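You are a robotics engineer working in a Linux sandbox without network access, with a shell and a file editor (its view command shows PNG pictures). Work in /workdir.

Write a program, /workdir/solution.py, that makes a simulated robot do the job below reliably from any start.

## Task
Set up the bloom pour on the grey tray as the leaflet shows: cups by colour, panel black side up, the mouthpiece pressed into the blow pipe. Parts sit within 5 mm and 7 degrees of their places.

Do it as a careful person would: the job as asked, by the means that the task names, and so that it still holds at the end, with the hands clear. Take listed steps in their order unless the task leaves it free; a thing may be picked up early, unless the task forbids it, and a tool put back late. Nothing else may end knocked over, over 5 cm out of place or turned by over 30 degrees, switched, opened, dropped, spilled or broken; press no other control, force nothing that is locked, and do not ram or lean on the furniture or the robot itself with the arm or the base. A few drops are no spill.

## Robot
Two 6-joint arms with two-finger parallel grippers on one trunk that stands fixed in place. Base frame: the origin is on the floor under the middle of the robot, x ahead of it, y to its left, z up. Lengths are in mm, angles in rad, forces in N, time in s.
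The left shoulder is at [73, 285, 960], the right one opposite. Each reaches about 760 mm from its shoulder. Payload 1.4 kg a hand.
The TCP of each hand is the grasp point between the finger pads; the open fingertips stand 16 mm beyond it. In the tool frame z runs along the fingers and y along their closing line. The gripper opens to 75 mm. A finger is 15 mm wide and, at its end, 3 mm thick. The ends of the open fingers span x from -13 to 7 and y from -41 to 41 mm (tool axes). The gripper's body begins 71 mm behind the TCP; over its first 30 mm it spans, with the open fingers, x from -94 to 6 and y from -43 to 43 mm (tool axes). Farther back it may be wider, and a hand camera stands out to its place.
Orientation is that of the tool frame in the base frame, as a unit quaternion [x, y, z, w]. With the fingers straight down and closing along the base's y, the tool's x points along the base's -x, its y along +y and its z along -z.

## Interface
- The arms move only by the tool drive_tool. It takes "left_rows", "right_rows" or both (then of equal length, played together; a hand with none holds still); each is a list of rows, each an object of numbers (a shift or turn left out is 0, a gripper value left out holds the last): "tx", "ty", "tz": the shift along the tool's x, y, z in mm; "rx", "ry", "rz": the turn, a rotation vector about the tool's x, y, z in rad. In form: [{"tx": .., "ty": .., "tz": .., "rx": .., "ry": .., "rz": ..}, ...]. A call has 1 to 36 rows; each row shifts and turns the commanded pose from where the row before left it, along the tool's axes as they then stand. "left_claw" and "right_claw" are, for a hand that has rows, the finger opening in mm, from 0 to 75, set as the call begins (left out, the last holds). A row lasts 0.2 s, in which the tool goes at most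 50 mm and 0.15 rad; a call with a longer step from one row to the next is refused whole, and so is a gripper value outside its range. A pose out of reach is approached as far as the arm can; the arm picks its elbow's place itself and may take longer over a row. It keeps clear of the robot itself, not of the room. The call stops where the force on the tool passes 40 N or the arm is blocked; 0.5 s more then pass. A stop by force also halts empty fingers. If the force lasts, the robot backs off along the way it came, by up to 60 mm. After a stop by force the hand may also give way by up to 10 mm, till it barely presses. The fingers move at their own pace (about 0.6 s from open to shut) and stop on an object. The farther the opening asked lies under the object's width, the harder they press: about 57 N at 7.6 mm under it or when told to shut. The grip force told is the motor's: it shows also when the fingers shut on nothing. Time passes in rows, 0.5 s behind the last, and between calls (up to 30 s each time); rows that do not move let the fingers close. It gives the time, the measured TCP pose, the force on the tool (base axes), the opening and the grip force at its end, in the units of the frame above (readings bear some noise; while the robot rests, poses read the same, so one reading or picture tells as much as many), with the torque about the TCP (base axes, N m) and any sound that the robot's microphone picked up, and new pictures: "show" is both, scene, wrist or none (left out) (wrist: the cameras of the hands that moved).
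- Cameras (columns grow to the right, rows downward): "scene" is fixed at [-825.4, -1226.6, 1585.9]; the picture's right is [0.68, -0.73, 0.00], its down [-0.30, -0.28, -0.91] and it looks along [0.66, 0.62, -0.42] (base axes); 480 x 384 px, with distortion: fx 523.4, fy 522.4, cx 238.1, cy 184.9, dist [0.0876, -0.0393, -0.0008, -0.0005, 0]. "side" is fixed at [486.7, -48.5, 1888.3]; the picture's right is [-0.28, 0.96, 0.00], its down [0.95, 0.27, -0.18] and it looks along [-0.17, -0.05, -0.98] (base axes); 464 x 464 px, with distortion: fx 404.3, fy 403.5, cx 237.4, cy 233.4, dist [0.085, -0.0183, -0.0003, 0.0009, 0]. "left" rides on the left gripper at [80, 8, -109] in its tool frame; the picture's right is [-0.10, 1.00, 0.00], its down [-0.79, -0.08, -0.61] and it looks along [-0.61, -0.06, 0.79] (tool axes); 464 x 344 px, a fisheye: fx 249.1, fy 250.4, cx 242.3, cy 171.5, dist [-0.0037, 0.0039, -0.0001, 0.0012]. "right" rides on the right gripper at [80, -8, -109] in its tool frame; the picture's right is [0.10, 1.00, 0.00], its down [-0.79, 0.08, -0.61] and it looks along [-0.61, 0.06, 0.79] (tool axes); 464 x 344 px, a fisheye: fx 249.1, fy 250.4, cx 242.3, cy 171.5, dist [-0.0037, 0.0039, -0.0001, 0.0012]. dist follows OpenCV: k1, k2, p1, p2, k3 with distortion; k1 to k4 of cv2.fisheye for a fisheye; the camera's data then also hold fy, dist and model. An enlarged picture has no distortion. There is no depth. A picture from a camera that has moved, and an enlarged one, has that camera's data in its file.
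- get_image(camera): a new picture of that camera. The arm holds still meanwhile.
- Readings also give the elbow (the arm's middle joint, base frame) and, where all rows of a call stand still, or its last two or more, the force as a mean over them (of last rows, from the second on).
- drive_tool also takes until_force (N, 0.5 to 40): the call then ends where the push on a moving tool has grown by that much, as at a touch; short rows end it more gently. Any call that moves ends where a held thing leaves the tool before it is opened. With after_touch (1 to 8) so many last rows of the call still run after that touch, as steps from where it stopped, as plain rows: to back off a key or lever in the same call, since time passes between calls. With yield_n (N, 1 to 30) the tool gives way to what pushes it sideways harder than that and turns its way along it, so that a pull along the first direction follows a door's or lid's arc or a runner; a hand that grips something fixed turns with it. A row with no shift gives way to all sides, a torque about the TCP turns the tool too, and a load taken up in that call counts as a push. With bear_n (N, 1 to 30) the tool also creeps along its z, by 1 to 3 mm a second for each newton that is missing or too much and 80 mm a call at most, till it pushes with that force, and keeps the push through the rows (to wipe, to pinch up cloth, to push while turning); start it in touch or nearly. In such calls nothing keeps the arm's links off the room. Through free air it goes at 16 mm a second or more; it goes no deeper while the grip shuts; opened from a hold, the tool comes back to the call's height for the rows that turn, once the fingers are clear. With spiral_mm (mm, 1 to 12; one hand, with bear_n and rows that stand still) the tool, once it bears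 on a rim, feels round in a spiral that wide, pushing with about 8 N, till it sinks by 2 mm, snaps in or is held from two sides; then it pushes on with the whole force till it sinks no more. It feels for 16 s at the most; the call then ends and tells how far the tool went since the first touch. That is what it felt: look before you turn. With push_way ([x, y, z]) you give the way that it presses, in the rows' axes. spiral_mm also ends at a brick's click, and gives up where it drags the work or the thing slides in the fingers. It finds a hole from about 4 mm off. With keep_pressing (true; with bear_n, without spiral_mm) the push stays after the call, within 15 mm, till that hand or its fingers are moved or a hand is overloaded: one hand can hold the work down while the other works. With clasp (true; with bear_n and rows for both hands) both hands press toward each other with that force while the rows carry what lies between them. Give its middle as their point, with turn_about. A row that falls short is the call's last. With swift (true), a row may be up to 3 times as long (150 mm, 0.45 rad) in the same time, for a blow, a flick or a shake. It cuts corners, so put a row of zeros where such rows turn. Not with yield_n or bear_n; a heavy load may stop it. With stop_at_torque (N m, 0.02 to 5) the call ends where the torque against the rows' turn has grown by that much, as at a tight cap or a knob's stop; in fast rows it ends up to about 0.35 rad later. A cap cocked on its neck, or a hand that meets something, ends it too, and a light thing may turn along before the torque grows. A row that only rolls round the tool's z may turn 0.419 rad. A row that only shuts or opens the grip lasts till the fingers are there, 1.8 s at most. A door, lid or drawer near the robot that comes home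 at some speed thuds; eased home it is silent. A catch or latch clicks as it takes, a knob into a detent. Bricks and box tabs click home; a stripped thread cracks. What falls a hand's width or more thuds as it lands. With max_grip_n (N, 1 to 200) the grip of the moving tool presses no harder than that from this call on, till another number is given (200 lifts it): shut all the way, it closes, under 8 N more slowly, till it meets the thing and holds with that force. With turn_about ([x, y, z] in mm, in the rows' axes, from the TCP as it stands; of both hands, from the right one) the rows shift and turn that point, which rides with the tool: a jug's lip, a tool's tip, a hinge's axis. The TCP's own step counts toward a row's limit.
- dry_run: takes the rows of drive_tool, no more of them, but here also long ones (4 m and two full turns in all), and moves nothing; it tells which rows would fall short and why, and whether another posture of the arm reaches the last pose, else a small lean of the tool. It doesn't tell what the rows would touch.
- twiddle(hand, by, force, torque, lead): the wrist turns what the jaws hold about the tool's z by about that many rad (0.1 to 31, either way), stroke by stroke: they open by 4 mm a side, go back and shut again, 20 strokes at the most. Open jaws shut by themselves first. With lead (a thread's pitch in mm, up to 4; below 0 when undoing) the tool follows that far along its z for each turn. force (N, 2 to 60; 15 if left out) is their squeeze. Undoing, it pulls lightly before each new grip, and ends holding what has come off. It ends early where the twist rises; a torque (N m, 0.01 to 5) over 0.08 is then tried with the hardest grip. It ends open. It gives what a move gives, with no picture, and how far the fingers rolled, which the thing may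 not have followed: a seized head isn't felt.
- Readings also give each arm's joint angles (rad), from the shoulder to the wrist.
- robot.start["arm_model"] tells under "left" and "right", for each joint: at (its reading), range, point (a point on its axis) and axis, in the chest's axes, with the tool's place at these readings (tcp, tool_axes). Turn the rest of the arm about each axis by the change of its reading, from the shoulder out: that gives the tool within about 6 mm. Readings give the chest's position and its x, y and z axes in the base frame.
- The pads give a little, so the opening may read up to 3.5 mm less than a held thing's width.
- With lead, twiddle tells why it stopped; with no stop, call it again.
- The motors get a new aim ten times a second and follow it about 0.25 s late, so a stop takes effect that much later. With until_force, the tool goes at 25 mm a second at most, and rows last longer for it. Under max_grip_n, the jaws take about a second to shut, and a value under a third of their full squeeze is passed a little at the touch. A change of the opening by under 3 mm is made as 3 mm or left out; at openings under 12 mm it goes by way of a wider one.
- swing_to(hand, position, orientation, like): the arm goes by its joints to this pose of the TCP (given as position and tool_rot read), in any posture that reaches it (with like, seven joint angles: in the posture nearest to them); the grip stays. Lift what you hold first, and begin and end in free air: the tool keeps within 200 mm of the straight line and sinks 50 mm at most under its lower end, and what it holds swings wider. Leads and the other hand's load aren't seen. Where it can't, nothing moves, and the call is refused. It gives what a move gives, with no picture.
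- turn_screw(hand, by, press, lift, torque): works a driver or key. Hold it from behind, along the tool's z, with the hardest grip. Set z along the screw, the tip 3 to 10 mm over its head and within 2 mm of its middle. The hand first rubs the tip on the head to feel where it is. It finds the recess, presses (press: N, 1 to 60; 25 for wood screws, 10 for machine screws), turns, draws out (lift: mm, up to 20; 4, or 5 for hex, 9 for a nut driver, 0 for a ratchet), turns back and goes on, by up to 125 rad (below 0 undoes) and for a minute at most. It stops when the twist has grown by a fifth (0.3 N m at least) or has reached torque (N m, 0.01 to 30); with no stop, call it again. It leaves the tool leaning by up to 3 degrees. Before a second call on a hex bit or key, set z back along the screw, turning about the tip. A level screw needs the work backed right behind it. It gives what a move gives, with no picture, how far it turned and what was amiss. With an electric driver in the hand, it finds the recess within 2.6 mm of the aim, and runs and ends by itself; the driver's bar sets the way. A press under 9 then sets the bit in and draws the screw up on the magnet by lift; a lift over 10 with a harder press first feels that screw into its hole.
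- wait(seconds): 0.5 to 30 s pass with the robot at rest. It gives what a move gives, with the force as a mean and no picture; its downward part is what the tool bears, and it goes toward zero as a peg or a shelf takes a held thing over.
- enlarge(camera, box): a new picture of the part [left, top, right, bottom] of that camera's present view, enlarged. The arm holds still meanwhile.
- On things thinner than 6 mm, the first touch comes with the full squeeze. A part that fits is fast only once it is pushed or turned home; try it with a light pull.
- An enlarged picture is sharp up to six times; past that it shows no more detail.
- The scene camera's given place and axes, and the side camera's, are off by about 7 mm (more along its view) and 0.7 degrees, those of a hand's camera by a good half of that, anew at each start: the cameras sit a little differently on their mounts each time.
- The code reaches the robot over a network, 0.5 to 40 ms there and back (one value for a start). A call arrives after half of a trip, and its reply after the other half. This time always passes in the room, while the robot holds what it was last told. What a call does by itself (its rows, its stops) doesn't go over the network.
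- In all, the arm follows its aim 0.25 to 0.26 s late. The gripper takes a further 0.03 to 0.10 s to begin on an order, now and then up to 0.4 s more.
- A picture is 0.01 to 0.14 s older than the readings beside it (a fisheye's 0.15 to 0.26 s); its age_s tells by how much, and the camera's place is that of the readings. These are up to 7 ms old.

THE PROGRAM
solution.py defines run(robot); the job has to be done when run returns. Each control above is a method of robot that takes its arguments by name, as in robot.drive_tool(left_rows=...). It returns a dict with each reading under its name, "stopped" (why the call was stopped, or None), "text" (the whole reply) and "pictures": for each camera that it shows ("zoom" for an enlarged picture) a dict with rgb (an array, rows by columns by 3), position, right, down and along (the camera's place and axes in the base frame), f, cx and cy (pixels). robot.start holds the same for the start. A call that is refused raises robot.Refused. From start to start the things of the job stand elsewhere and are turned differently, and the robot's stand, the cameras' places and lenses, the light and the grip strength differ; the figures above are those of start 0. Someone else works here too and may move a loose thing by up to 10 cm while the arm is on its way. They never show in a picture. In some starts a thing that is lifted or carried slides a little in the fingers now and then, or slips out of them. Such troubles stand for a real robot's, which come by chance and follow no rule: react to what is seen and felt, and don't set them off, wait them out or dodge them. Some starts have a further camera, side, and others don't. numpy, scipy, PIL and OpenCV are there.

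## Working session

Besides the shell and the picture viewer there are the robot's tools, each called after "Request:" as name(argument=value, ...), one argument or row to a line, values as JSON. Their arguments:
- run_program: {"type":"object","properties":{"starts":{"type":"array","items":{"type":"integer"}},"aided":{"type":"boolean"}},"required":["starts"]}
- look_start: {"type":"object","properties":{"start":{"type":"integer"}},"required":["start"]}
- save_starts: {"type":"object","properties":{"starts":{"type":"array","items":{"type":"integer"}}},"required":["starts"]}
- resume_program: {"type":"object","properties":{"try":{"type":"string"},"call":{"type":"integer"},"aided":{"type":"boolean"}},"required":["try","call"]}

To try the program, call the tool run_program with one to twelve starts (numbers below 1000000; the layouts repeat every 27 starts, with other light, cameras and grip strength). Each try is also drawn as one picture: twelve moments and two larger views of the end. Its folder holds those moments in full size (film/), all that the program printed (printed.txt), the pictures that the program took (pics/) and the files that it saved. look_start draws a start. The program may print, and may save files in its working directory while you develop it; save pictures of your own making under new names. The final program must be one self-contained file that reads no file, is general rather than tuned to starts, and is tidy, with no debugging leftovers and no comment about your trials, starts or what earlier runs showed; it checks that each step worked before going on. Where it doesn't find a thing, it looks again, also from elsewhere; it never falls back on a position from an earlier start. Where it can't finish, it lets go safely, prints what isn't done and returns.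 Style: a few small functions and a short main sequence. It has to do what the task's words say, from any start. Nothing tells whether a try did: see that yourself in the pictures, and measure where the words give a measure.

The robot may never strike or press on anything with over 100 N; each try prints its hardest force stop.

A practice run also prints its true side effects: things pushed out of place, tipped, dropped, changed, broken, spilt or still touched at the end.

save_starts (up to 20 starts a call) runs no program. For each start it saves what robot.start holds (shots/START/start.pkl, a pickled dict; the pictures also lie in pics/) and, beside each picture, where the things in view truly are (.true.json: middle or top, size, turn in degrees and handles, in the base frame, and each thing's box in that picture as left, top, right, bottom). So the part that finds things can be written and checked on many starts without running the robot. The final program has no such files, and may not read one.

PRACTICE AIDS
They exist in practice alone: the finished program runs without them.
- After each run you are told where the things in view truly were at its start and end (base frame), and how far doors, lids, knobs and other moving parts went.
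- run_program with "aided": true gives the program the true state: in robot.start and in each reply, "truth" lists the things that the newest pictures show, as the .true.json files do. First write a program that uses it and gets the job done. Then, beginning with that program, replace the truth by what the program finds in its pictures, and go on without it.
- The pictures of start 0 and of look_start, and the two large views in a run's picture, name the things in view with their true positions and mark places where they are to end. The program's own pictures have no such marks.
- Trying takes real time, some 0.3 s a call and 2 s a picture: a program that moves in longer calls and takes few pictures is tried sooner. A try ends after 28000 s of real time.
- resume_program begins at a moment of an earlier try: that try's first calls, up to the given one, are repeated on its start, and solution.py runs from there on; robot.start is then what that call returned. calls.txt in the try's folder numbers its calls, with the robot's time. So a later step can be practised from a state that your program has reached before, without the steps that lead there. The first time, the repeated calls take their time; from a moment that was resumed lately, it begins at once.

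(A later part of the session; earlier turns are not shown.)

```bash
cd /workdir && cat src/b_shapes.py && cat src/c_vision.py
```

```text
# ---------------------------------------------------------------- shapes of the tray, the parts and the hand

POINT, ALONG, OUTWARD, TONE = (slice(k, k + 3) for k in (0, 3, 6, 9))

# A tone weighs the step in red, green and blue from the outside of an edge to its inside.
LIGHT, DARK, ANY = np.full(3, 1 / 3), np.full(3, -1 / 3), np.zeros(3)
TEAL, GREY, BLACK = (-1.0, 0.2, 0.2), (-0.6, 0.0, 0.8), (-0.8, -0.2, 0.3)
PAINTS = {"yellow": (0.4, 0.4, -0.8), "pink": (0.65, -0.95, 0.0), "purple": (0.0, -0.95, 0.65),
          "white": LIGHT, "black": DARK}


def edge_rows(points, along, outward, tone):
    return np.hstack([np.broadcast_to(part, np.shape(points)) for part in (points, along, outward, tone)])


def placed(edges, pose):
    turned = [edges[:, part] @ pose[:3, :3].T for part in (ALONG, OUTWARD)]
    return np.hstack([carry(pose, edges[:, POINT]), *turned, edges[:, TONE]])


def spokes(count):
    angles = np.arange(count) * 2 * np.pi / count
    return np.stack([np.cos(angles), np.sin(angles), 0 * angles], 1)


def box(low, high):
    return np.array(list(itertools.product(*zip(low, high))), float)


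def lathe(*profile):
    """The corners of a turned body; the profile lists (radius, height)."""
    count = 24 if max(radius for radius, _ in profile) < 16 else 48
    return np.vstack([radius * spokes(count) + height * Z for radius, height in profile])


class Solid:
    """A convex body, given by its corners and the planes of its faces."""

    def __init__(self, corners, planes=None):
        self.corners = corners
        self.planes = np.unique(ConvexHull(corners).equations.round(4), axis=0) if planes is None else planes
        self.low, self.high = corners.min(0), corners.max(0)

    def at(self, pose):
        return Solid(carry(pose, self.corners), self.planes @ inverse(pose))

    def distance(self, points):
        return (points @ self.planes[:, :3].T + self.planes[:, 3]).max(-1)


class Shape:
    """Convex solids, and the edges that a camera sees of them, each with its expected tone."""

    def __init__(self):
        self.solids, self.parts = [], []

    def outline(self, eye):
        return np.vstack([np.zeros((0, 12))] + [part(eye) for part in self.parts])

    def at(self, pose):
        return [solid.at(pose) for solid in self.solids]

    def add(self, shape, pose=np.eye(4)):
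        self.solids.extend(shape.at(pose))
        self.parts.append(lambda eye: placed(shape.outline(inverse(pose)[:3] @ np.r_[eye, 1]), pose))
        return self

    def body(self, corners, tone=None):
        """A solid, and with a tone also its silhouette."""
        self.solids.append(Solid(corners))
        if tone is None:
            return self
        hull, edges, faces = ConvexHull(corners), [], []
        for (one, k), other in np.ndenumerate(hull.neighbors):
            normals = hull.equations[[one, other], :3]
            if one < other and normals[0] @ normals[1] < 0.99999:
                start, end = corners[np.delete(hull.simplices[one], k)]
                count = int(np.linalg.norm(end - start) / 3) + 1
                points = start + (np.arange(count)[:, None] + 0.5) / count * (end - start)
                edges.append(edge_rows(points, unit(end - start), unit(normals.sum(0)), tone))
                faces += [hull.equations[[one, other]]] * count
        edges, faces = np.vstack(edges), np.array(faces)
        self.parts.append(lambda eye: edges[(faces @ np.r_[eye, 1]).prod(1) < 0])
        return self

    def line(self, start, end, outward, tone, step=2.5):
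        start, end = np.array(start, float), np.array(end, float)
        count = int(np.linalg.norm(end - start) / step) + 2
        edges = edge_rows(start + np.linspace(0.08, 0.92, count)[:, None] * (end - start), unit(end - start), outward, tone)
        self.parts.append(lambda eye: edges)
        return self

    def circle(self, radius, z, tone, hole=False, keep=None):
        """`keep(eye, points, spokes)` picks the arcs that show from the eye."""
        out = spokes(int(np.clip(2.2 * radius, 24, 64)))
        points = radius * out + z * Z
        edges = edge_rows(points, np.cross(Z, out), -out if hole else out, tone)
        self.parts.append(lambda eye: edges if keep is None else edges[keep(eye, points, out)])
        return self


def near_side(eye, points, out):
    return ((eye - points) * out).sum(1) > 0


def far_side(eye, points, out):
    return ~near_side(eye, points, out)


def seen_through(radius, z):
    def keep(eye, points, _):
        crossing = points + (eye - points) * ((z - points[:, 2:]) / (eye[2] - points[:, 2:]))
        return np.linalg.norm(crossing[:, :2], axis=1) < radius
    return keep


def ring(outer, bore, top, tone):
    shape = Shape().circle(outer, top, tone, keep=far_side).circle(outer, FLOOR, tone, keep=near_side)
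    shape.circle(bore + 0.9, top, tone, True, seen_through(bore, FLOOR))
    return shape.circle(bore, FLOOR, tone, True, seen_through(bore, top))


FLOOR, RIM = 3.0, 10.5
RINGS = {paint: (112.0, 64.0 * k, FLOOR) for k, paint in enumerate(PAINTS, -2)}
BOTTLE_RING, SOCKET, PANEL_PLACE = (34.0, 130.0, FLOOR), (34.0, -134.0, FLOOR), (-50.0, 0.0, FLOOR + 61)
DISCS = [(4.0, 0.0, FLOOR), (-85.2, -54.8, FLOOR), (-85.2, 54.8, FLOOR)]


def tray_shape():
    """The marks on the tray, and as a second shape its raised parts, which the hand keeps off."""
    marks, raised_parts = Shape(), Shape()
    holders = [(at, 28.2, 21.9, 18.1, PAINTS[paint]) for paint, at in RINGS.items()]
    for (x, y, _), outer, bore, top, tone in holders + [(BOTTLE_RING, 21.1, 15.0, 19.3, TEAL)]:
        marks.add(ring(outer, bore, top, tone), shift((x, y, 0)))
        raised_parts.add(Shape().body(lathe((outer, 0), (outer, top))), shift((x, y, 0)))
    socket = Shape().body(lathe((15.1, 0), (15.1, 40.1))).circle(15.1, 40.1, LIGHT, keep=far_side)
    socket.circle(7.7, 37.8, LIGHT, True)
    for shape in (marks, raised_parts):
        shape.add(socket, shift(SOCKET))
    for at in DISCS:
        marks.add(Shape().circle(30.5, 10.2, LIGHT), shift(at))
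        raised_parts.add(Shape().body(lathe((35, 0), (31, 10.2))), shift(at))
    for x, out in ((150.6, 1), (-154.0, -1)):
        marks.line((x, -160, RIM), (x, 160, RIM), out * X, GREY, 12).line((-150, 167.6 * out, RIM), (147, 167.6 * out, RIM), out * Y, GREY, 12)
        raised_parts.body(box((x, -168, 0), (x - 8 * out, 168, RIM))).body(box((-154, 168 * out, 0), (151, 160 * out, RIM)))
    return marks, raised_parts


def cup_shape(paint=None):
    """A lidded cup; its slot runs along y and is only drawn where the paint is known."""
    shape = Shape().body(lathe((19.2, 0), (24.3, 46)), ANY).body(lathe((25.3, 46), (25.3, 50)))
    shape.circle(25.3, 50, LIGHT)
    if paint not in (None, "white"):
        shape.circle(18.9, 50, PAINTS[paint])
    if paint is not None:
        shape.add(slot_shape(paint))
    return shape


def slot_shape(paint):
    shape, tone = Shape(), ANY if paint in ("black", "purple") else DARK
    for sign in (-1, 1):
        shape.line((3 * sign, -12, 50), (3 * sign, 12, 50), sign * X, tone, 1.2)
        shape.line((-3, 12 * sign, 50), (3, 12 * sign, 50), sign * Y, tone)
    return shape


def bottle_shape():
    shape = Shape().body(lathe((14, 0), (14, 52), (8, 59.5)), ANY).body(lathe((8, 59.5), (8, 72), (3, 84)), LIGHT)
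    return shape.circle(14, 52, TEAL, keep=far_side)


def pot_shape():
    shape = Shape().body(lathe((47.7, 0), (47.7, 1)), LIGHT).body(lathe((42.3, 1), (42.3, 6), (40, 9)))
    shape.body(lathe((40, 9), (34.2, 45)), DARK).body(lathe((34.2, 45), (32.3, 53.5)), LIGHT)
    return shape.body(lathe((29, 53.5), (27.6, 61))).circle(27.6, 61, LIGHT, keep=far_side)


def panel_shape():
    return Shape().body(np.vstack([spokes(120) * (75, 110, 1) + z * Z for z in (1, 5)]), BLACK)


def stick_shape():
    """A flat stick, wide along x."""
    end = 9 * spokes(16)[:9, [0, 2, 1]]
    rim = np.vstack([9 * Z - end, 121 * Z + end])
    return Shape().body(np.vstack([rim - Y, rim + Y]), ANY)


def pipe_shape():
    shape = Shape().body(lathe((5.5, 0), (10.2, 130)), ANY).body(lathe((11.5, 130), (11.5, 146)), ANY)
    return shape.circle(6.4, 143.5, LIGHT, True)


def mouthpiece_shape():
    return Shape().body(lathe((5.8, 0), (5.8, 86)), ANY).circle(4.2, 86, LIGHT, True)


FINGER_HEIGHTS, FINGER_THICKNESS = (-60, -50, -11, 16), (24, 23.7, 7.4, 2.6)


def finger_back(z):
    return -7 - 0.673 * (16 - z)


def gripper_shape(gap):
    """The gripper as its own camera sees it, in the tool's frame."""
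    shape = Shape().body(box((-94, -45, -101), (8, 45, -55)))
    for sign in (-1, 1):
        def point(x, depth, z):
            return x, sign * (gap / 2 + 0.3 + depth), z
        for part in (slice(0, 3), slice(2, 4)):
            levels = zip(FINGER_HEIGHTS[part], FINGER_THICKNESS[part])
            shape.body(np.array([point(x, depth, z) for z, thick in levels for x in (7, finger_back(z)) for depth in (0, thick)]))
        shape.line(point(7, 2.6, 16), point(7, 7.4, -11), sign * Y, DARK).line(point(7, 7.4, -11), point(7, 23.7, -50), sign * Y, DARK)
        shape.line(point(-7, 0, 16), point(finger_back(-40), 0, -40), -X, DARK)
        shape.line(point(7, 0, 16), point(7, 2, 16), Z, DARK, 1.0)
    return shape


def gripper_balls(gap):
    """Balls (x, y, z, radius) that fill the gripper, its camera and its motor, in the tool's frame."""
    balls = []
    for z in (14.7, 10, 5, 0, -5, -11, -18, -26, -35, -44, -52):
        radius = np.interp(z, FINGER_HEIGHTS, FINGER_THICKNESS) / 2
        count = int((7 - finger_back(z)) / max(6, 1.6 * radius)) + 1
        balls += [(x, sign * (gap / 2 + radius), z, radius)
                  for x in np.linspace(7 - radius, finger_back(z) + radius, count) for sign in (-1, 1)]
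    balls += [(x, y, z, 13) for x in (-83, -63, -44, -24, -4) for y in (-32, -11, 11, 32) for z in (-70, -88)]
    balls += [(-44, 0, z, 30) for z in (-110, -130, -150, -170)]
    balls += [(x, 0, -118, 12) for x in (0, 20, 40, 60)] + [(88, y, -118, 17) for y in (-8, 8)]
    return np.array(balls)


def arm_balls():
    """Balls that fill the forearm and the wrist link, each in its own frame."""
    forearm = [(-60, 0, z, 34) for z in range(45, 246, 40)]
    return np.array(forearm, float), np.array([(0, 0, 37, 30), (0, 0, 74, 32), (-48, 0, 74, 36), (-66, 0, 74, 36)], float)


# ---------------------------------------------------------------- fitting outlines to pictures

FINE, WIDE = (3.0, 2.0, 1.2, 0.8, 0.5, 0.4), (8.0, 6.0, 4.0, 3.0, 2.0, 1.2, 0.8, 0.5)


class View:
    """A picture, its lens, the camera's pose, and the gripper's solids in the camera's frame."""

    def __init__(self, picture, pose, gripper=()):
        self.gripper = gripper
        self.rgb = picture["rgb"]
        self.images = {}
        self.focal = np.array([picture["f"], picture.get("fy", picture["f"])])
        self.middle = np.array([picture["cx"], picture["cy"]])
        self.fisheye = picture["dist"] if picture.get("model") == "fisheye" else None
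        self.size = np.array(self.rgb.shape[1::-1])
        self.pose = pose

    def pixels(self, points):
        local = (points - self.pose[:3, 3]) @ self.pose[:3, :3]
        if self.fisheye is None:
            scale = 1 / np.maximum(local[..., 2], 1e-3)
        else:
            radius = np.hypot(local[..., 0], local[..., 1]) + 1e-9
            angle = np.arctan2(radius, local[..., 2])
            scale = angle * np.polyval([*self.fisheye[::-1], 1], angle ** 2) / radius
        return local[..., :2] * scale[..., None] * self.focal + self.middle

    def holds(self, pixels, border=3):
        return ((pixels > border) & (pixels < self.size - 1 - border)).all(-1)

    def masked(self, points):
        """Which points lie behind the camera's own gripper."""
        return hidden(carry(inverse(self.pose), points), np.zeros(3), self.gripper, 1.0)

    def colours(self, pixels, blur=1.15):
        if blur not in self.images:
            self.images[blur] = cv2.GaussianBlur(self.rgb.astype(np.float32), (0, 0), 0.6 * blur)
        grid = np.clip(pixels, -9, 2000).astype(np.float32).reshape(-1, pixels.shape[-2], 2)
        parts = [cv2.remap(self.images[blur], grid[k:k + 30000], None, cv2.INTER_LINEAR, borderMode=cv2.BORDER_REPLICATE)
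                 for k in range(0, len(grid), 30000)]
        return np.concatenate(parts).reshape(pixels.shape[:-1] + (3,))

    def trace(self, edges):
        """Pixels of edge points and the directions across the edges, pointing out of the thing."""
        points = edges[..., POINT]
        pixels = self.pixels(points)
        along = unit(self.pixels(points + 0.1 * edges[..., ALONG]) - pixels)
        across = along[..., ::-1] * (1, -1)
        outward = self.pixels(points + 0.1 * edges[..., OUTWARD]) - pixels
        return pixels, across * np.where((across * outward).sum(-1, keepdims=True) < 0, -1, 1)

    def find_edges(self, edges, spread):
        """For each edge point: the offset (px) of the likeliest edge in the picture, and whether there is one."""
        pixels, across = self.trace(edges)
        reach = int(2.5 * spread) + 2
        offsets = np.arange(-reach, reach + 0.1, 0.5)
        line = pixels[:, None] + offsets[:, None] * across[:, None]
        beside = across[:, None, ::-1] * (1, -1)
        profile = sum(self.colours(line + k * beside) for k in (-1, 0, 1)) / 3
        step = contrast(profile[:, :-2] - profile[:, 2:], edges[:, None, TONE])
        low, mid, high = step[:, :-2], step[:, 1:-1], step[:, 2:]
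        merit = np.where((mid >= low) & (mid > high) & (mid > FAINTEST_EDGE), mid, 0) ** 0.5
        merit = merit * np.exp(-0.5 * (offsets[2:-2] / spread) ** 2)
        best = (np.arange(len(edges)), merit.argmax(1))
        fine = 0.25 * (low - high)[best] / np.minimum((low - 2 * mid + high)[best], -1e-6)
        found = merit[best] > 0
        return np.where(found, offsets[2:-2][best[1]] + fine, 0), found, across


FAINTEST_EDGE = 2.0


def contrast(difference, tone):
    """A colour step in the expected sense, or its plain size where no sense is expected."""
    return np.where(tone.any(-1), (difference * tone).sum(-1), np.linalg.norm(difference, axis=-1) / 1.7)


def hidden(points, eye, solids, margin):
    """Which points have one of the solids between them and the eye."""
    blocked = np.zeros(len(points), bool)
    rays = unit(points - eye)
    for solid in solids:
        to_middle = (solid.low + solid.high) / 2 - eye
        near = to_middle @ to_middle - (rays @ to_middle) ** 2 < (np.linalg.norm(solid.high - solid.low) / 2 + 2) ** 2
        if near.any():
            start = points[near] @ solid.planes[:, :3].T + solid.planes[:, 3] - margin
            slope = solid.planes @ np.r_[eye, 1] - margin - start
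            cut = -start / np.where(np.abs(slope) < 1e-9, 1e-9, slope)
            enter, leave = np.where(slope < 0, cut, 0).max(1), np.where(slope >= 0, cut, 1).min(1)
            blocked[near] |= np.maximum(enter, 0) < leave
    return blocked


def visible_edges(view, shape, pose, others):
    """The shape's edges that this view should show, in the shape's own frame."""
    eye = (inverse(pose) @ view.pose)[:3, 3]
    edges = shape.outline(eye)
    edges = edges[view.holds(view.pixels(carry(pose, edges[:, POINT])))]
    edges = edges[~hidden(edges[:, POINT], eye, shape.solids, -0.4)]
    points = carry(pose, edges[:, POINT])
    return edges[~(hidden(points, view.pose[:3, 3], others, 0.8) | view.masked(points))]


class Fit:
    """Moves a shape from a guessed pose until its outline lies on the edges in the views.

    `doubt` is the covariance of the guess in the shape's frame; `others` are solids that may hide it.
    The result holds the pose, the share of the outline that was seen, and what the edges tell.
    """

    def __init__(self, views, shape, guess, doubt, others=(), spreads=FINE):
        self.pose, self.step = guess, np.zeros(6)
        prior = np.linalg.inv(doubt)
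        for count, spread in enumerate(spreads):
            if count % 2 == 0:
                outlines = [visible_edges(view, shape, self.pose, others) for view in views]
            rows = [self.measure(view, edges, guess, spread) for view, edges in zip(views, outlines) if len(edges)]
            if not rows:
                self.seen, self.share, self.weight, self.pull = 0, 0.0, np.zeros((6, 6)), np.zeros(6)
                return
            slopes, offsets, found, widths = (np.concatenate(part) for part in zip(*rows))
            offsets = offsets + slopes @ self.step
            for _ in range(4):
                trust = found / (1 + ((offsets - slopes @ self.step) / widths) ** 2) ** 2
                weighted = slopes.T * trust / (1 + 3 * widths ** 2)
                self.weight, self.pull = weighted @ slopes, weighted @ offsets
                self.step = np.linalg.solve(self.weight + prior, self.pull)
            self.pose = guess @ moved_by(self.step)
        self.seen = int((trust > 0.25).sum())
        self.share = self.seen / len(trust)

    def measure(self, view, edges, guess, spread):
        points = carry(self.pose, edges[:, POINT])
        width = max(1.0, spread * view.focal[0] / np.median(np.linalg.norm(points - view.pose[:3, 3], axis=1)))
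        offsets, found, across = view.find_edges(placed(edges, self.pose), width)
        nudged = guess @ moved_by(self.step + 1e-4 * np.eye(6))
        slopes = ((view.pixels(carry(nudged, edges[:, POINT])) - view.pixels(points)) * across).sum(-1).T / 1e-4
        return slopes, offsets, found, np.full(len(edges), 0.7 * width)


def doubt(shifts, turns):
    """A covariance from standard deviations in mm and degrees."""
    return np.diag(np.r_[np.broadcast_to(shifts, 3), np.radians(np.broadcast_to(turns, 3))] ** 2)


def match_scores(view, edges, offsets, blur):
    """How well placed edges match the picture when shifted by each offset, summed over the edges; `blur` in px."""
    across = blur * view.trace(edges)[1]
    pixels = view.pixels(edges[:, POINT] + offsets[:, None])
    step = contrast(view.colours(pixels - across, blur) - view.colours(pixels + across, blur), edges[:, TONE])
    return ((np.tanh(step / 25) - 0.3 * ~edges[:, TONE].any(1)) * view.holds(pixels)).sum(1)


def grid_offsets(half_x, half_y, step):
    x, y = np.meshgrid(np.arange(-half_x, half_x + 0.1, step), np.arange(-half_y, half_y + 0.1, step))
    return np.stack([x.ravel(), y.ravel(), 0 * x.ravel()], 1)
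```

```bash
cd /workdir && cat src/d_hand.py && cat src/e_bench.py
```

```text
# ---------------------------------------------------------------- one arm with its gripper and camera

TRAY_GUESS = (390.0, 70.0, 729.0)
BACKLASH = np.array([3.0, 1.0, 1.0, 1.5, 2.5, 2.7]) / 1000
FRICTION_LEAD = np.array([8.5, 22.0, 16.0, 11.0, 14.0, 13.0]) / 1000
RUN_UP = 0.012
ROW_KEYS = ("tx", "ty", "tz", "rx", "ry", "rz")

# What the arm's model may be off by: joint zeros, the shoulder's place and tilt, the gripper's seat,
# the lengths of the long links, and a small part of the joint angles that changes with every move.
ZEROS, PLACE, TILT, FLANGE, STRETCH, PLAY = (slice(*span) for span in itertools.pairwise((0, 6, 9, 11, 17, 19, 25)))
MODEL_DOUBT = np.r_[0.08, 0.03, 0.03, 0.045, 0.035, 0.035, 120, 160, 20, 0.008, 0.008,
                    2, 2, 3, 0.006, 0.006, 0.006, 3, 3, np.full(6, 0.002)]


class Hand:
    """Moves the tool to true poses in the tray's frame, and learns the arm's errors from pictures."""

    def __init__(self, robot, side):
        self.robot, self.side = robot, side
        self.sign = 1 if side == "left" else -1
        self.shoulder = np.add(robot.start["chest position"], (60, 300 * self.sign, 0))
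        self.errors, self.covariance = np.zeros(len(MODEL_DOUBT)), np.diag(MODEL_DOUBT ** 2)
        self.leads = np.array([-FRICTION_LEAD, FRICTION_LEAD])
        self.reply = robot.start
        self.aim = self.angles = self.motor_angles()
        picture = robot.start["pictures"][side]
        camera = shift(picture["position"] - self.shoulder)
        camera[:3, :3] = Rotation.from_matrix(np.c_[picture["right"], picture["down"], picture["along"]]).as_matrix()
        self.mount = inverse(forward(self.angles)) @ camera
        self.lens = View(picture, camera, gripper_shape(75).at(inverse(self.mount)))
        self.held, self.hold = None, None

    def motor_angles(self):
        angles = np.delete(self.reply[f"{self.side}_joint angles"], 2) - (0, 0, 0, 0, np.pi / 2, 0)
        return angles * (-self.sign, 1, 1, 1, -self.sign, -self.sign)

    @property
    def gap(self):
        return self.reply[f"{self.side}_finger_gap"]

    def root(self, errors):
        tilt = errors[..., TILT]
        return shift(self.shoulder - TRAY_GUESS + errors[..., PLACE]) @ turn(0, tilt[..., 0]) @ turn(1, tilt[..., 1])

    def pose_for(self, errors):
        flange = forward(self.angles + errors[..., ZEROS] + errors[..., PLAY], errors[..., STRETCH])
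        return self.root(errors) @ flange @ moved_by(errors[..., FLANGE])

    @property
    def pose(self):
        return self.pose_for(self.errors)

    @property
    def camera(self):
        return self.pose @ self.mount

    def angles_for(self, poses):
        errors = self.errors
        flange = inverse(self.root(errors)) @ poses @ inverse(moved_by(errors[FLANGE]))
        return backward(flange, errors[STRETCH]) - errors[ZEROS] - errors[PLAY]

    def own(self, position, yaw, pitch):
        """A tool pose given from the shoulder, with y and yaw (degrees) counted away from the other arm."""
        mirrored = np.multiply(position, (1, self.sign, 1))
        return self.root(self.errors) @ shift(mirrored) @ pointing(*np.radians([yaw * self.sign, pitch]))

    @property
    def rest(self):
        return self.own((220, 0, 60), 0, 25)

    def balls(self, angles, gap, as_read=False):
        """Centres and radii of balls that fill the lower arm and the gripper; `as_read`: in the robot's own frame."""
        root = shift(self.shoulder) if as_read else self.root(self.errors)
        links = link_frames(angles if as_read else angles + self.errors[ZEROS])
        groups = [*arm_balls(), gripper_balls(gap)]
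        centres = np.concatenate([carry(root @ link, group[:, :3]) for link, group in zip(links, groups)], -2)
        return centres, np.vstack(groups)[:, 3]

    # -- moving

    def drive(self, path, rests=3, **options):
        """Runs through joint angles, each joint's aim leading it by what its friction takes.

        Returns why the robot stopped early, if it did.
        """
        lead, aims = self.aim - self.angles, []
        for before, angles in itertools.pairwise([self.angles, *path]):
            lead = np.clip(lead + 8 * (angles - before), *self.leads)
            aims.append(angles + lead)
        return self.play(aims + aims[-1:] * rests, **options)

    def play(self, aims, **options):
        steps = step_between(forward(np.array([self.aim, *aims[:-1]])), forward(np.array(aims)))
        counts = np.ceil(np.linalg.norm(steps.reshape(-1, 2, 3), axis=2) / (48, 0.14)).max(1).clip(1).astype(int)
        aims = np.vstack([np.linspace(a, b, n + 1)[1:] for a, b, n in zip([self.aim, *aims], aims, counts)])
        for first in range(0, len(aims), 36):
            part = np.vstack([self.aim, aims[first:first + 36]])
            rows = [dict(zip(ROW_KEYS, step.tolist())) for step in step_between(forward(part[:-1]), forward(part[1:]))]
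            self.reply = self.robot.drive_tool(**{f"{self.side}_rows": rows}, **options)
            self.follow_readings(part)
            if self.reply["stopped"]:
                self.aim = self.motor_angles()
                return self.reply["stopped"]
        return None

    def follow_readings(self, aims):
        """Takes in the new joint readings; a link trails its motor by the backlash."""
        motors, before = self.motor_angles(), self.angles
        trailing = before
        for aim in aims:
            trailing = np.clip(trailing, aim - self.leads[1], aim - self.leads[0])
        way = np.sign(aims[-1] - trailing) * (np.abs(aims - aims[-1]).max(0) > 3 * FRICTION_LEAD)
        self.angles = np.clip(np.where(way, motors - way * BACKLASH, before), motors - BACKLASH, motors + BACKLASH)
        self.aim = aims[-1]
        kept = np.exp(-np.abs(self.angles - before).sum() / 0.4 - 0.1)
        scale = np.ones(len(self.errors))
        scale[PLAY] = kept
        self.errors, self.covariance = self.errors * scale, self.covariance * np.outer(scale, scale)
        self.covariance += np.diag((1 - scale ** 2) * MODEL_DOUBT ** 2)

    def move(self, *waypoints, pace=30.0, **options):
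        """Goes along straight lines, `pace` mm a row."""
        poses = []
        for a, b in itertools.pairwise([self.pose, *waypoints]):
            step = step_between(a, b)
            count = int(max(np.linalg.norm(step[:3]), 280 * np.linalg.norm(step[3:])) / pace) + 1
            poses.extend(between(a, b, np.arange(1, count + 1) / count))
        path = self.angles_for(np.array(poses))
        if joint_room(path).min() < min(-0.02, joint_room(self.angles) - 0.02):
            raise NoWay(f"the {self.side} arm cannot reach")
        return self.drive(np.clip(path, JOINT_LOW + FRICTION_LEAD, JOINT_HIGH - FRICTION_LEAD), **options)

    def settle(self, away, goal, tolerance, point=np.zeros(3)):
        """Comes in from `away` until a point of the tool's frame ends near enough to where the goal puts it.

        Every joint arrives from a definite side, so that what it falls short tells its friction.
        """
        for _ in range(5):
            end = self.angles_for(goal)
            run_up = end - self.angles_for(away)
            way = np.where(run_up < 0, -1, 1)
            start = end - way * np.maximum(np.abs(run_up), RUN_UP)
            count = int(np.linalg.norm(step_between(away, goal)[:3]) / 12) + 2
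            if self.drive([start, *np.linspace(start, end, count + 1)]):
                return False
            self.leads[(way + 1) // 2, np.arange(6)] += np.clip(0.7 * (end - self.angles), -0.008, 0.008)
            miss = (carry(self.pose, [point]) - carry(goal, [point]))[0]
            if np.linalg.norm(miss * (1, 1, 0.4)) < tolerance:
                return True
        return np.linalg.norm(miss) < 3 * tolerance

    def grip(self, opening, force=200):
        return self.play([self.aim] * 2, max_grip_n=force, **{f"{self.side}_claw": float(opening)})

    # -- seeing

    def picture(self, around=None):
        """The camera's view; with points given, an enlargement of the part that shows them."""
        gripper = gripper_shape(self.gap).at(inverse(self.mount))
        if around is None:
            return View(self.robot.get_image(camera=self.side)["pictures"][self.side], self.camera, gripper)
        self.lens.pose = self.camera
        pixels = self.lens.pixels(np.asarray(around))
        half = np.clip(np.ptp(pixels, axis=0).max() / 2 + 8, 39, 170)
        middle = np.clip((pixels.min(0) + pixels.max(0)) / 2, half, self.lens.size - half - 1)
        box = [int(round(edge)) for edge in (*(middle - half), *(middle + half))]
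        return View(self.robot.enlarge(camera=self.side, box=box)["pictures"]["zoom"], self.camera, gripper)

    def find_fingers(self):
        """Measures where the camera sits on the gripper."""
        for around in (None, box((-15, -30, -10), (7, 30, 16))):
            view = self.picture(None if around is None else carry(self.pose, around))
            view.pose, view.gripper = np.eye(4), ()
            fingers = Shape().add(gripper_shape(self.gap), inverse(self.mount))
            fit = Fit([view], fingers, np.eye(4), doubt(3, 0.3), (), (4, 4, 3, 2, 1.5, 1, 0.7, 0.5) if around is None else FINE[2:])
            self.mount = self.mount @ inverse(fit.pose)

    def sensitivity(self):
        """How the tray would seem to move for each error of the model."""
        nudged = self.pose_for(self.errors + 1e-5 * np.eye(len(self.errors)))
        return step_between(np.eye(4), self.pose @ inverse(nudged)).T / 1e-5

    def learn(self, weight, pull, noise):
        """A Kalman update from what a fit tells about the tray's seeming pose."""
        slopes = self.sensitivity()
        gain = self.covariance @ slopes.T @ np.linalg.inv(np.eye(6) + weight @ (slopes @ self.covariance @ slopes.T + noise))
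        self.errors = self.errors + gain @ pull
        self.covariance = self.covariance - gain @ weight @ slopes @ self.covariance
        self.covariance = (self.covariance + self.covariance.T) / 2

    def calibrate(self, view, landmarks, others, spreads=FINE):
        """Corrects the model, and the view's pose, by the landmarks in the view."""
        slopes = self.sensitivity()
        fit = Fit([view], landmarks, np.eye(4), slopes @ self.covariance @ slopes.T + FIT_NOISE, others, spreads)
        if fit.seen > 25 and fit.share > 0.35:
            self.learn(fit.weight, fit.pull, FIT_NOISE + np.outer(fit.step, fit.step) * 0.01)
            view.pose = self.camera
        return fit


FIT_NOISE = doubt(0.15, 0.04)

# ---------------------------------------------------------------- the parts and the ways to grasp them

ALL_ROUND = np.radians(np.arange(0, 360, 15))


def grasps_from_above(heights, steepest, yaws=ALL_ROUND):
    """Grasps as (tool in the thing's frame, cost); the fingers close on a level line."""
    return [(shift(height * Z) @ pointing(yaw, np.radians(pitch)), pitch / 10 + rank / 2)
            for rank, height in enumerate(heights) for pitch in range(0, steepest + 1, 10) for yaw in yaws]


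def grasps_at_rim():
    """The panel by its faces, near either end, with the rim well short of the palm."""
    grasps, rim = [], spokes(120) * (75, 110, 1)
    for end, angle, skew, roll in itertools.product((90, 270), range(-30, 51, 10), range(-40, 31, 10), (-90, 90)):
        point = (62, 96, 0) * turn(2, np.radians(end + angle))[:3, 0]
        inward = np.arctan2(-point[1], -point[0]) + np.radians(skew)
        tool = shift(point + 3 * Z) @ pointing(inward, np.pi / 2) @ turn(2, np.radians(roll))
        x, _, z = carry(inverse(tool), rim).T
        if z[(x < 7) & (x > finger_back(z))].min() > -28 and z[(x < 8) & (x > -94)].min() > -42:
            grasps.append((tool, (abs(angle) + abs(skew)) / 20))
    return grasps


def straight_postures(tools, place):
    """Postures as (tools where the fingers shut or open, tools where they come and go, cost)."""
    return [(tools, tools, 0)]


def tipped_postures(tools, place):
    """The hand comes in steeply, and its lower finger tips the panel over the far edge of what it lies on."""
    ahead = turn(2, np.arctan2(tools[:, 1, 2], tools[:, 0, 2]))
    hinge, rim = ahead @ shift((42 if place is None else 80) * X), shift(tools[:, :3, 3]) @ ahead @ shift(-20 * X)
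    return [(hinge @ turn(1, np.radians(tip)) @ inverse(hinge) @ tools,
             rim @ shift(-10 * Z) @ turn(1, np.radians(tip + steeper)) @ shift(37.5 * Z) @ inverse(rim) @ tools, tip / 4)
            for tip, steeper in ((8, 4), (12, 10), (15, 4), (15, 11), (18, 4), (18, 10), (21, 4), (21, 11))]


def slanted_postures(tools, place):
    """A slot leaves a stick a little play, which can be spent on reach."""
    slants = [] if place is None else itertools.product((-0.04, 0.04), (-0.06, 0.06))
    poses = [shift(25 * Z) @ turn(0, tilt) @ turn(2, twist) @ shift(-25 * Z) @ tools for tilt, twist in slants]
    return [(tools, tools, 0)] + [(pose, pose, 3) for pose in poses]


@dataclass(eq=False)
class Kind:
    """`lift` frees it from its holder, `back` frees the fingers from it, `spins` counts its equal turns."""
    name: str
    count: int
    shape: Shape
    grasps: list
    width: float
    force: float
    lift: float
    back: float
    spins: int
    holder: Shape = None
    postures: object = straight_postures

    def __post_init__(self):
        self.tools, self.costs = (np.array(column) for column in zip(*self.grasps))
        self.corners = np.vstack([solid.corners for solid in self.shape.solids])
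        self.skin = np.vstack([self.shape.outline(eye)[::6, POINT] for eye in 900 * (np.eye(3) + 0.1)])
        wide = self.postures is tipped_postures
        self.opening, self.release = (75 if wide else min(75, self.width + more) for more in (18, 10))


def round_holder(radius, top):
    return Shape().body(lathe((radius, 0), (radius, top)), ANY)


CUP = Kind("cup", 5, cup_shape(), grasps_from_above([44], 50), 50, 14, 35, 45, 2)
BOTTLE = Kind("bottle", 1, bottle_shape(), grasps_from_above([42], 50), 28, 14, 35, 70, 8)
POT = Kind("pot", 3, pot_shape(), grasps_from_above([61], 40), 66, 14, 35, 45, 8)
PANEL = Kind("panel", 1, panel_shape(), grasps_at_rim(), 6, 200, 35, 45, 2,
             Shape().body(box((-50, -45, -55), (50, 45, 0))), tipped_postures)
STICK = Kind("stick", 5, stick_shape(), grasps_from_above([100, 88, 110, 119], 70, (0, np.pi)), 2, 200, 45, 70, 2,
             Shape().body(box((-19, -13, 0), (19, 13, 30)), ANY), slanted_postures)
PIPE = Kind("pipe", 1, pipe_shape(), grasps_from_above([137], 60), 23, 30, 52, 45, 8, round_holder(15, 36))
MOUTHPIECE = Kind("mouthpiece", 1, mouthpiece_shape(), grasps_from_above([62], 60), 11.6, 200, 47, 55, 8,
                  round_holder(13.7, 31))


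class Thing:
    def __init__(self, kind, pose):
        self.kind, self.shape, self.paint, self.place = kind, kind.shape, None, None
        self.put(pose)

    def put(self, pose):
        self.pose, self.solids = pose, self.shape.at(pose)

    def __str__(self):
        return f"{self.paint} {self.kind.name}" if self.paint else self.kind.name


@dataclass(eq=False)
class Place:
    """Where a thing is to rest, on the tray or in a `base`; it goes `depth` deep into what holds it."""
    offset: np.ndarray
    depth: float = 0.0
    tolerance: float = 1.5
    base: Thing = None
    paint: str = None

    @property
    def pose(self):
        return self.offset if self.base is None else self.base.pose @ self.offset


# ---------------------------------------------------------------- the bench, and free ways over it

BOARD = np.array([175.0, 415.0, 0.0])
PLATFORM, PLATFORM_GUARD = Solid(box((-300, -430, 797), (162, 430, 859))), 9.0
AMPLE, TIGHT = 16.0, 3.0


def surroundings():
    """The board, the side wall, the post, the leaflet with the shelf behind it, and the cloths."""
    boxes = [((-200, -900, -60), (600, 900, 0)), ((-600, 440, -60), (600, 600, 900)), ((50, -500, 0), (100, -451, 900)),
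             ((210, 215, 0), (500, 440, 95)), ((265, -500, 0), (500, -200, 95))]
    leaflet = [(x, y, z) for x, z in ((212, 0), (212, 10), (420, 370), (600, 370), (600, 0)) for y in (-215, 215)]
    return [Solid(box(*corners)) for corners in boxes] + [Solid(np.array(leaflet, float))]


class Bench:
    """What is known of the things and obstacles, and the two hands that work among them."""

    def __init__(self, hands):
        self.hands, self.things = hands, []
        self.marks, raised_parts = tray_shape()
        self.fixtures, self.room = list(raised_parts.solids), surroundings()
        self.holders, self.stick_holders = [], []
        self.unexplored = [Solid(box(-BOARD, BOARD + 140 * Z))]
        self.random = np.random.default_rng(0)

    def all(self, kind):
        return [thing for thing in self.things if thing.kind is kind]

    def other(self, hand):
        return next(each for each in self.hands if each is not hand)

    def solids(self, *without):
        things = [thing for thing in self.things if thing not in without]
        return [solid for thing in things for solid in thing.solids] + self.holders

    def obstacles(self, hand, *without):
        other = self.other(hand)
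        centres, radii = other.balls(other.angles, other.gap)
        other_arm = Solid((centres[:, None] + (radii[:, None, None] + 15) * np.vstack([np.eye(3), -np.eye(3)])).reshape(-1, 3))
        platform = PLATFORM.at(hand.root(hand.errors) @ shift(-hand.shoulder))
        return self.solids(*without) + self.fixtures + self.room + self.unexplored + [other_arm, platform]

    def slack(self, hand, poses, gap, obstacles, load=None):
        """The room (mm) that each tool pose leaves to obstacles and to the limits of the joints."""
        angles = hand.angles_for(poses)
        slack = np.minimum(AMPLE, 70 * joint_room(angles))
        reachable = slack > -TIGHT
        if not reachable.any():
            return slack
        centres, radii = hand.balls(angles[reachable], gap, as_read=True)
        guard = (PLATFORM.distance(centres) - radii).min(1) - PLATFORM_GUARD
        centres, radii = hand.balls(angles[reachable], gap)
        radii = radii + np.clip(radii - 8, 0, 3)
        if load is not None:
            centres, radii = np.hstack([centres, carry(poses[reachable], load)]), np.r_[radii, np.zeros(len(load))]
        free = np.full(centres.shape[:2], AMPLE)
        low, high = centres - (radii + AMPLE)[:, None], centres + (radii + AMPLE)[:, None]
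        lowest, highest = low.min(1), high.max(1)
        for solid in obstacles:
            rows = np.flatnonzero(((lowest < solid.high) & (highest > solid.low)).all(1))
            if len(rows):
                row, ball = np.nonzero(((low[rows] < solid.high) & (high[rows] > solid.low)).all(2))
                near = rows[row], ball
                free[near] = np.minimum(free[near], solid.distance(centres[near]) - radii[ball])
        slack[reachable] = np.minimum.reduce([slack[reachable], guard, free.min(1)])
        return slack

    def stations(self, hand, ends):
        """Poses that a way between two ends may pass through, none tilted otherwise than the ends."""
        poses = [raised(end, height) for end in ends for height in (30, 70, 120)]
        root, swings = hand.root(hand.errors), hand.angles_for(ends)[:, 0]
        for k in range(80):
            end, swing = ends[k % 2], self.random.uniform(swings.min() - 0.2, swings.max() + 0.2)
            far = turn(2, swing - swings[k % 2] + self.random.normal(0, 0.7)) @ end
            far[:3, 3] = (root @ turn(2, swing) @ shift((self.random.uniform(220, 560), 0, self.random.uniform(-110, 60))))[:3, 3]
            near = turn(2, self.random.normal(0, 0.25)) @ end
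            near[:3, 3] = 0.9 * end[:3, 3] + 0.1 * root[:3, 3] + self.random.normal((0, 0, 20), 30)
            poses += [far, near]
        return np.array(poses)

    def route(self, hand, start, goal, gap, thing=None, hold=None):
        """The shortest way found through stations, with a thing in the hand or none; legs are checked as needed."""
        load = None if thing is None else carry(hold, thing.kind.skin)
        obstacles, ends = self.obstacles(hand, thing), np.array([start, goal])
        at_ends = self.slack(hand, ends, gap, obstacles, load)

        def free(poses):
            away = np.linalg.norm(poses[:, None, :3, 3] - ends[:, :3, 3], axis=2)
            wanted = np.minimum((at_ends + 0.1 * away).min(1), AMPLE - 2) - 1
            return self.slack(hand, poses, gap, obstacles, load) >= wanted

        def passable(a, b):
            poses = between(nodes[a], nodes[b], np.linspace(0, 1, int(lengths[a, b] / 14) + 2))
            return np.abs(np.diff(hand.angles_for(poses), axis=0)).max() < 0.4 and free(poses).all()

        stations = self.stations(hand, ends)
        nodes = np.vstack([ends, stations[free(stations)][:50]])
        steps = step_between(nodes[:, None], nodes[None])
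        lengths = np.linalg.norm(steps[..., :3], axis=2) + 150 * np.linalg.norm(steps[..., 3:], axis=2) + 20
        checked = set()
        while (before := dijkstra(lengths, indices=0, return_predecessors=True)[1])[1] >= 0:
            way = [1]
            while way[0]:
                way.insert(0, before[way[0]])
            blocked = next((leg for leg in itertools.pairwise(way) if leg not in checked and not (checked.add(leg) or passable(*leg))), None)
            if blocked is None:
                return nodes[way[1:]]
            lengths[blocked] = lengths[blocked[::-1]] = np.inf
        raise NoWay(f"the {hand.side} arm finds no free way")

    def travel(self, hand, goal, **options):
        stopped = hand.move(*self.route(hand, hand.pose, goal, hand.gap, hand.held, hand.hold), **options)
        if stopped:
            raise Trouble(f"the {hand.side} arm was stopped: {stopped}")

    def park(self, hand):
        if np.linalg.norm(hand.pose[:3, 3] - hand.rest[:3, 3]) > 25:
            self.travel(hand, hand.rest, rests=0)
```

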